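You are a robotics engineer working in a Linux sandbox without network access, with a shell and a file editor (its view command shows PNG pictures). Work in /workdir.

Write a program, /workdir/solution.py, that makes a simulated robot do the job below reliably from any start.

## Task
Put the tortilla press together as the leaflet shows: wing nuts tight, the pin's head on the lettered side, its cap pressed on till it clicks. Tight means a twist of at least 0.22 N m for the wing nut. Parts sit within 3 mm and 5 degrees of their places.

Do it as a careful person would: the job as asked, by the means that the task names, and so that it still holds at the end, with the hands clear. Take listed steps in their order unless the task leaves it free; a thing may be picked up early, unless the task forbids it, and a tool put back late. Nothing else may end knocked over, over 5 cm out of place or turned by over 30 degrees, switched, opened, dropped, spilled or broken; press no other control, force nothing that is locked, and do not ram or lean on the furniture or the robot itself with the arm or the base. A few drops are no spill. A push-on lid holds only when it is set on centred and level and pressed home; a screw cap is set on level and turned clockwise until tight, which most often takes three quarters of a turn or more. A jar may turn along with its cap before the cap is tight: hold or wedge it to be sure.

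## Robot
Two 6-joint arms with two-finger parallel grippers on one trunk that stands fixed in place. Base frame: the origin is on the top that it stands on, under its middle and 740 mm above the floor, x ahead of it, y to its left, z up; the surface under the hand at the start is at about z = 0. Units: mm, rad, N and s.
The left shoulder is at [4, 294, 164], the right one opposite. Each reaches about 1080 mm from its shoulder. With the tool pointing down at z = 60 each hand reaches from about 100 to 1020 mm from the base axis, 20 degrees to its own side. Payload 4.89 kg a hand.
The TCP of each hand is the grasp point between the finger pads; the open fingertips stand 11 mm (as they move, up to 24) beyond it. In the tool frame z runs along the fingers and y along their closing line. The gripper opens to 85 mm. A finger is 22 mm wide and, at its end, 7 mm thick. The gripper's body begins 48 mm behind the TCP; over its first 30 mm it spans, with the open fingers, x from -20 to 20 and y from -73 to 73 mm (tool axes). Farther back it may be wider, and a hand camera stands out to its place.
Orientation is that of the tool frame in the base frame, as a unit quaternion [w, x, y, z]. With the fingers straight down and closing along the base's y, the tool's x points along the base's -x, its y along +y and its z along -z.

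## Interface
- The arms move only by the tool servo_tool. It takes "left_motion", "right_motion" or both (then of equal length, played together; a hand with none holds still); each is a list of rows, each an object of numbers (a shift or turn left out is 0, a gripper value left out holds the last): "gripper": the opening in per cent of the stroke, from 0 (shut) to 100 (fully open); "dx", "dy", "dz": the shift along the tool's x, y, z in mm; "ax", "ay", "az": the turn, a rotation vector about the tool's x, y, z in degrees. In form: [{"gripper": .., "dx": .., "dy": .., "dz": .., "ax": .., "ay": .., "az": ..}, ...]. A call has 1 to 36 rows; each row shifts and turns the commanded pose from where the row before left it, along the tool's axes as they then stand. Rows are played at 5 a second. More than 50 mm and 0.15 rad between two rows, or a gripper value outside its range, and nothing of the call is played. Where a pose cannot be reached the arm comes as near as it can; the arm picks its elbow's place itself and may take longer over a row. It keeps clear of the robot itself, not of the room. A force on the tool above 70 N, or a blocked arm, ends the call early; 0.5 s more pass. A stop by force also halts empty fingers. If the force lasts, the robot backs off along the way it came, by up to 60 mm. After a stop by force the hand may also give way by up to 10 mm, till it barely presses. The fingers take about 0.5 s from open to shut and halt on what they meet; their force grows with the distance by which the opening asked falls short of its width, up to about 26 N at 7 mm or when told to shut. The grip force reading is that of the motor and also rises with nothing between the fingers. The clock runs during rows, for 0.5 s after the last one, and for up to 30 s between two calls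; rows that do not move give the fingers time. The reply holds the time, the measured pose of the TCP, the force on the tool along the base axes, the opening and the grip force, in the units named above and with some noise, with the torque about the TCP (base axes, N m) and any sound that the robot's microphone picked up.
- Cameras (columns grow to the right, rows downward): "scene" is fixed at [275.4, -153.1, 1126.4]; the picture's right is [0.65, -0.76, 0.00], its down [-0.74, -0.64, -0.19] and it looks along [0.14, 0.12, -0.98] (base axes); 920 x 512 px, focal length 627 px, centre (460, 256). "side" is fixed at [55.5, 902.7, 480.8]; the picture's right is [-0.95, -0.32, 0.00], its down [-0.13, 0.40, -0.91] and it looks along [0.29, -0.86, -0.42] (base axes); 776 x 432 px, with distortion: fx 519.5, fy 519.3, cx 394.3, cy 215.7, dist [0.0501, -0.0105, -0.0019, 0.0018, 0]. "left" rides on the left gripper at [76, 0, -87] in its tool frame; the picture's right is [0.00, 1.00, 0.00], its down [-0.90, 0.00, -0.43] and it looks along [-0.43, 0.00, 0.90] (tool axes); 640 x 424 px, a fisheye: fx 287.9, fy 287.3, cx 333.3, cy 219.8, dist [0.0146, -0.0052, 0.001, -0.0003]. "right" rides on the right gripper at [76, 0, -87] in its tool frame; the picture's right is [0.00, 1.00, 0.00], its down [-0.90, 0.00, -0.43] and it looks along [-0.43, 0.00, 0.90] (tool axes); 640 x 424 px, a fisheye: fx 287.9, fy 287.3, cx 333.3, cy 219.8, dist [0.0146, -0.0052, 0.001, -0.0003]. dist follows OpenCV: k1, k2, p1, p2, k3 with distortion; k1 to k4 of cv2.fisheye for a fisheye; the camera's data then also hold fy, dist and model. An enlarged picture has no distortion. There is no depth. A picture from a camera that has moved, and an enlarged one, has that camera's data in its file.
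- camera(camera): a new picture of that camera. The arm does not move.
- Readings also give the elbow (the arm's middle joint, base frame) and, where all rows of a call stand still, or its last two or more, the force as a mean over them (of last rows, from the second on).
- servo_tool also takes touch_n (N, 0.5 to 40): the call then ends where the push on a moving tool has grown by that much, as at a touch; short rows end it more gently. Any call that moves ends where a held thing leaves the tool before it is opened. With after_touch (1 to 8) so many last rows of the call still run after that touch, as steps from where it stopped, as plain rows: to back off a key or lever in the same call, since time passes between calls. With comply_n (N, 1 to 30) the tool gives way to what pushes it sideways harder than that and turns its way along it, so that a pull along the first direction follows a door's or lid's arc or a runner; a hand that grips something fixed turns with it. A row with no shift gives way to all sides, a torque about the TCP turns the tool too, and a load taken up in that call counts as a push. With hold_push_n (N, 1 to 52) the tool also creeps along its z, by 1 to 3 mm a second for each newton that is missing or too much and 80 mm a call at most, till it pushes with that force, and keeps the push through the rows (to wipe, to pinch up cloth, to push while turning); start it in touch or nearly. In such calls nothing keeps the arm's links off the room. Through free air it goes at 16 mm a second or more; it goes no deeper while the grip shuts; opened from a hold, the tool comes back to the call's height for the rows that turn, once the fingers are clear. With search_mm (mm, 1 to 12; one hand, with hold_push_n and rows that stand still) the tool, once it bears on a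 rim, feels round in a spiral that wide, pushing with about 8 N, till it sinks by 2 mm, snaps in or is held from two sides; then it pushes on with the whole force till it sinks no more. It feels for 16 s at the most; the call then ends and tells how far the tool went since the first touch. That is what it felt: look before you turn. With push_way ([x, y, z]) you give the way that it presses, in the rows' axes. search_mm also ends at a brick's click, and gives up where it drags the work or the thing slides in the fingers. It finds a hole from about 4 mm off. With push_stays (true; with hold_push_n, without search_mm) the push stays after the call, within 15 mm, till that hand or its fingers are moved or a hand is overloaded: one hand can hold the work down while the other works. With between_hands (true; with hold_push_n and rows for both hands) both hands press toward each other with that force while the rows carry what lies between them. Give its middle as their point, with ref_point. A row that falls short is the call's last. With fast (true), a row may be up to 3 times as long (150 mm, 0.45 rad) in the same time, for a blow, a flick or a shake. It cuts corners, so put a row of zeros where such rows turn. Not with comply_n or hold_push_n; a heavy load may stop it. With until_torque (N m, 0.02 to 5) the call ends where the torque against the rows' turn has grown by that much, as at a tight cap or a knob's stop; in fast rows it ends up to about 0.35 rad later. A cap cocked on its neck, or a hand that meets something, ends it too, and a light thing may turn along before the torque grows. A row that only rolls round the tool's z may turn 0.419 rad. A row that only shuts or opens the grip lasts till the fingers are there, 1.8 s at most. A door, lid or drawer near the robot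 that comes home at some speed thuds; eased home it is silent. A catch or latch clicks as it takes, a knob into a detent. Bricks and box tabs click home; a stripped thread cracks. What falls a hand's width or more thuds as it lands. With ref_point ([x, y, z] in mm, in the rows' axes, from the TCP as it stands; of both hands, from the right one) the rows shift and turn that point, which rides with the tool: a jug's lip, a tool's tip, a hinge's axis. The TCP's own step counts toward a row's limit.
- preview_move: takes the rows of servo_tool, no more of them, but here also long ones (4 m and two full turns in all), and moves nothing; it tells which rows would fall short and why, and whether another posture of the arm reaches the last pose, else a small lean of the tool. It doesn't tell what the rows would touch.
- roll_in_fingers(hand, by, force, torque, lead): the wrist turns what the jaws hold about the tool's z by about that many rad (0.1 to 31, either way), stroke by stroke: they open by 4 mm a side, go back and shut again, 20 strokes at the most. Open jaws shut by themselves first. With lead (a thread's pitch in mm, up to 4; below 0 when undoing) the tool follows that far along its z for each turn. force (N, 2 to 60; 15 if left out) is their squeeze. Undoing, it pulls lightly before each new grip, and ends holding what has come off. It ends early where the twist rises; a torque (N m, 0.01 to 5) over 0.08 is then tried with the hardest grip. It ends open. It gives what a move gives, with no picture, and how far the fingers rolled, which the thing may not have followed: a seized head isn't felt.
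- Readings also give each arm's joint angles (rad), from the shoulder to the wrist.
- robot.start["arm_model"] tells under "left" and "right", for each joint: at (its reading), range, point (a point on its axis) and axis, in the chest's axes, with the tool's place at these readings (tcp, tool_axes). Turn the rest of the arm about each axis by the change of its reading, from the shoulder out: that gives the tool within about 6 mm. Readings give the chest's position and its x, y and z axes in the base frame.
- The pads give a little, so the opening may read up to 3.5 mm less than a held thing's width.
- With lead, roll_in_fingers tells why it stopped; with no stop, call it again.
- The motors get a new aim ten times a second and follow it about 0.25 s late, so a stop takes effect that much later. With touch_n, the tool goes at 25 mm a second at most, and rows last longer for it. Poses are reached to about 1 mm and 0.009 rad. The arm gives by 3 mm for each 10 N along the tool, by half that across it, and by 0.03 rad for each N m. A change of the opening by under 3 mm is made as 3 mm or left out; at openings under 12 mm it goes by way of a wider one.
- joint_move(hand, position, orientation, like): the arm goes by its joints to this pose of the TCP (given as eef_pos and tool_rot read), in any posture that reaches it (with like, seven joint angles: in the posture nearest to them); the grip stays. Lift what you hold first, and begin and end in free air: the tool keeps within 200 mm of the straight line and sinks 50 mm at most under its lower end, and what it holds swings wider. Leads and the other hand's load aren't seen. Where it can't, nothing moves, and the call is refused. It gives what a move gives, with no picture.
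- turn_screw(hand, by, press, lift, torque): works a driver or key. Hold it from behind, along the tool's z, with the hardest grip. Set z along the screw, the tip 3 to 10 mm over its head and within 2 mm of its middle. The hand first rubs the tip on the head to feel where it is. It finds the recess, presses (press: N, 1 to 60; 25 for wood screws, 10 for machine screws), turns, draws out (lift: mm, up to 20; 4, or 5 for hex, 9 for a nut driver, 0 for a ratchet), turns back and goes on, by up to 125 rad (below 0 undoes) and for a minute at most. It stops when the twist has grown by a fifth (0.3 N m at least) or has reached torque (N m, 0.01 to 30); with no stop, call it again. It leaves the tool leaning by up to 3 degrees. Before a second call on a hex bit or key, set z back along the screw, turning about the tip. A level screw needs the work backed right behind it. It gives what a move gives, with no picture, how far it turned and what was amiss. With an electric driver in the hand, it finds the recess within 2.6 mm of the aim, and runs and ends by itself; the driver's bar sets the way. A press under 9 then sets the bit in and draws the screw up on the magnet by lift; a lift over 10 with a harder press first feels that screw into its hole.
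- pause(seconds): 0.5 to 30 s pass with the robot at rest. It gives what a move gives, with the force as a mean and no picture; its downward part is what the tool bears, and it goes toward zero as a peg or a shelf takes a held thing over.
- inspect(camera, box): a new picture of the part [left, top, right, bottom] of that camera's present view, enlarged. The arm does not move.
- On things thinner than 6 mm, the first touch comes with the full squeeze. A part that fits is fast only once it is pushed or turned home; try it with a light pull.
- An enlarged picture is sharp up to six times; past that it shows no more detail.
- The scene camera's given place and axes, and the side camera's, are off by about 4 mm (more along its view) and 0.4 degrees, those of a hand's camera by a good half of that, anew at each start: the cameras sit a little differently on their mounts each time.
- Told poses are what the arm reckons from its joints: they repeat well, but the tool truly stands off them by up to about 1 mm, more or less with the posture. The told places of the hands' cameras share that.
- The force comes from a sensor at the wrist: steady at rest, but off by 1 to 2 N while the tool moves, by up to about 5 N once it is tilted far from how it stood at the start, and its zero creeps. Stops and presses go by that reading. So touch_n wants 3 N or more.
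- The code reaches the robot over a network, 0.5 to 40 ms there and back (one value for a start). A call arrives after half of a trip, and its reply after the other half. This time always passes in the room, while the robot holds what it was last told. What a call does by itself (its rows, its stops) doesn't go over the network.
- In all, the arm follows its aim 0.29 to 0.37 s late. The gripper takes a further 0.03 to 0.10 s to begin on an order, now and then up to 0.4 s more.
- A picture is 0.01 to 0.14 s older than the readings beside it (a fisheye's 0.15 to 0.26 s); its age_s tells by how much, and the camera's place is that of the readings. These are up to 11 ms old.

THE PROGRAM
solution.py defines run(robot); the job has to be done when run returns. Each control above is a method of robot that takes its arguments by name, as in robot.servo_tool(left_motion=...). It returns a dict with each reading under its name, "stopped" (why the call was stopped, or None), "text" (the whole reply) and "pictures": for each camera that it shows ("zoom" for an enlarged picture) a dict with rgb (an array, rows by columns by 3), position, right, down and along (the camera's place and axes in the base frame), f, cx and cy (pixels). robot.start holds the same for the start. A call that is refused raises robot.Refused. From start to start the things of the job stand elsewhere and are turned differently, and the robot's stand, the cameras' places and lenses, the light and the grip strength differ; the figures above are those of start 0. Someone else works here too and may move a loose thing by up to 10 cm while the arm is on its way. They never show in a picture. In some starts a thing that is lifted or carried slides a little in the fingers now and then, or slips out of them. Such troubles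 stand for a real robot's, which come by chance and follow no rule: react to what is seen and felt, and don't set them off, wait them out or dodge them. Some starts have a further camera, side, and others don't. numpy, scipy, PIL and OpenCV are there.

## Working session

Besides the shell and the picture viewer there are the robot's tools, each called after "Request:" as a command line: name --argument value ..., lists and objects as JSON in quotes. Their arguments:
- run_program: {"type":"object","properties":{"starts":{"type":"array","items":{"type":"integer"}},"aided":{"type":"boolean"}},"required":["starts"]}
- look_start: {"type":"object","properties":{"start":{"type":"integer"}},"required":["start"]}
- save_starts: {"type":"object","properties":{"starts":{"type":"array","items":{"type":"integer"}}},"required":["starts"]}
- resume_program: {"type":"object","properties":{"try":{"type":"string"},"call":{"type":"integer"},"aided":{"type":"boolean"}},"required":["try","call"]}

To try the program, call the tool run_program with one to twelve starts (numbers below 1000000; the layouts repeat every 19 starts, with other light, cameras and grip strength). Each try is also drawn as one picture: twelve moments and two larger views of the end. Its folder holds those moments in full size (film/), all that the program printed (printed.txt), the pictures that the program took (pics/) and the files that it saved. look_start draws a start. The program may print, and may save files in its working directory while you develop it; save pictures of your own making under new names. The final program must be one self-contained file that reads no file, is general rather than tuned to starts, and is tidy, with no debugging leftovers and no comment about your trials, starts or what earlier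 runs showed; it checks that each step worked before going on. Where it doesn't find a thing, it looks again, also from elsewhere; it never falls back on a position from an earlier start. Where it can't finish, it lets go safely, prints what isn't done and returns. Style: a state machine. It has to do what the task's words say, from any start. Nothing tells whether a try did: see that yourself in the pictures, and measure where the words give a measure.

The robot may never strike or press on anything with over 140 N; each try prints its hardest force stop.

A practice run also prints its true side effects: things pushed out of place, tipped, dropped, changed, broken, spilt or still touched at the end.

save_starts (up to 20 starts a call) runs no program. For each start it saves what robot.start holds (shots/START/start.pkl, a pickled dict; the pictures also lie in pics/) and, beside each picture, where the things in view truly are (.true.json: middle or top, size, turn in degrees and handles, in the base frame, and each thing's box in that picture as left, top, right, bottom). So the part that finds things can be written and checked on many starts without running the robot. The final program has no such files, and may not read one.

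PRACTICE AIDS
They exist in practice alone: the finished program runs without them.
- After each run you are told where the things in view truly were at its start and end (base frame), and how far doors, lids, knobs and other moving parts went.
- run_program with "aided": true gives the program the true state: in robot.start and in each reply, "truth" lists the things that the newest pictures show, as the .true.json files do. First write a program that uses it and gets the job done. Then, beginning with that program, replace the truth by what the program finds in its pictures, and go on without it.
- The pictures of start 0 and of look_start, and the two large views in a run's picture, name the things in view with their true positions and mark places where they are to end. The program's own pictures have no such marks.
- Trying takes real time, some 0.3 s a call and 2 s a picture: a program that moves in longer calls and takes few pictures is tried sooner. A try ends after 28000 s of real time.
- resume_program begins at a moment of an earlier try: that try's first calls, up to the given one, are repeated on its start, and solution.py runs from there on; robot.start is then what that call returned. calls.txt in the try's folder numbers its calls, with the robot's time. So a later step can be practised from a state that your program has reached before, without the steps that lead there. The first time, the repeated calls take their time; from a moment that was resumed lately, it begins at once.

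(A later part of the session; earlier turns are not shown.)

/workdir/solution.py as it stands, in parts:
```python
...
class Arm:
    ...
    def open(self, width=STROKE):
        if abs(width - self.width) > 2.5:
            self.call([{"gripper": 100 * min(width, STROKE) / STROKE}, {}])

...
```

```bash
cd /workdir && md5sum solution.py final_055.py && wc -l solution.py && python3 -c "import ast;ast.parse(open('solution.py').read());print('parses')"
```

```text
ebdd719ba519936e89791281c88caa1f  solution.py
ebdd719ba519936e89791281c88caa1f  final_055.py
2580 solution.py
parses
```

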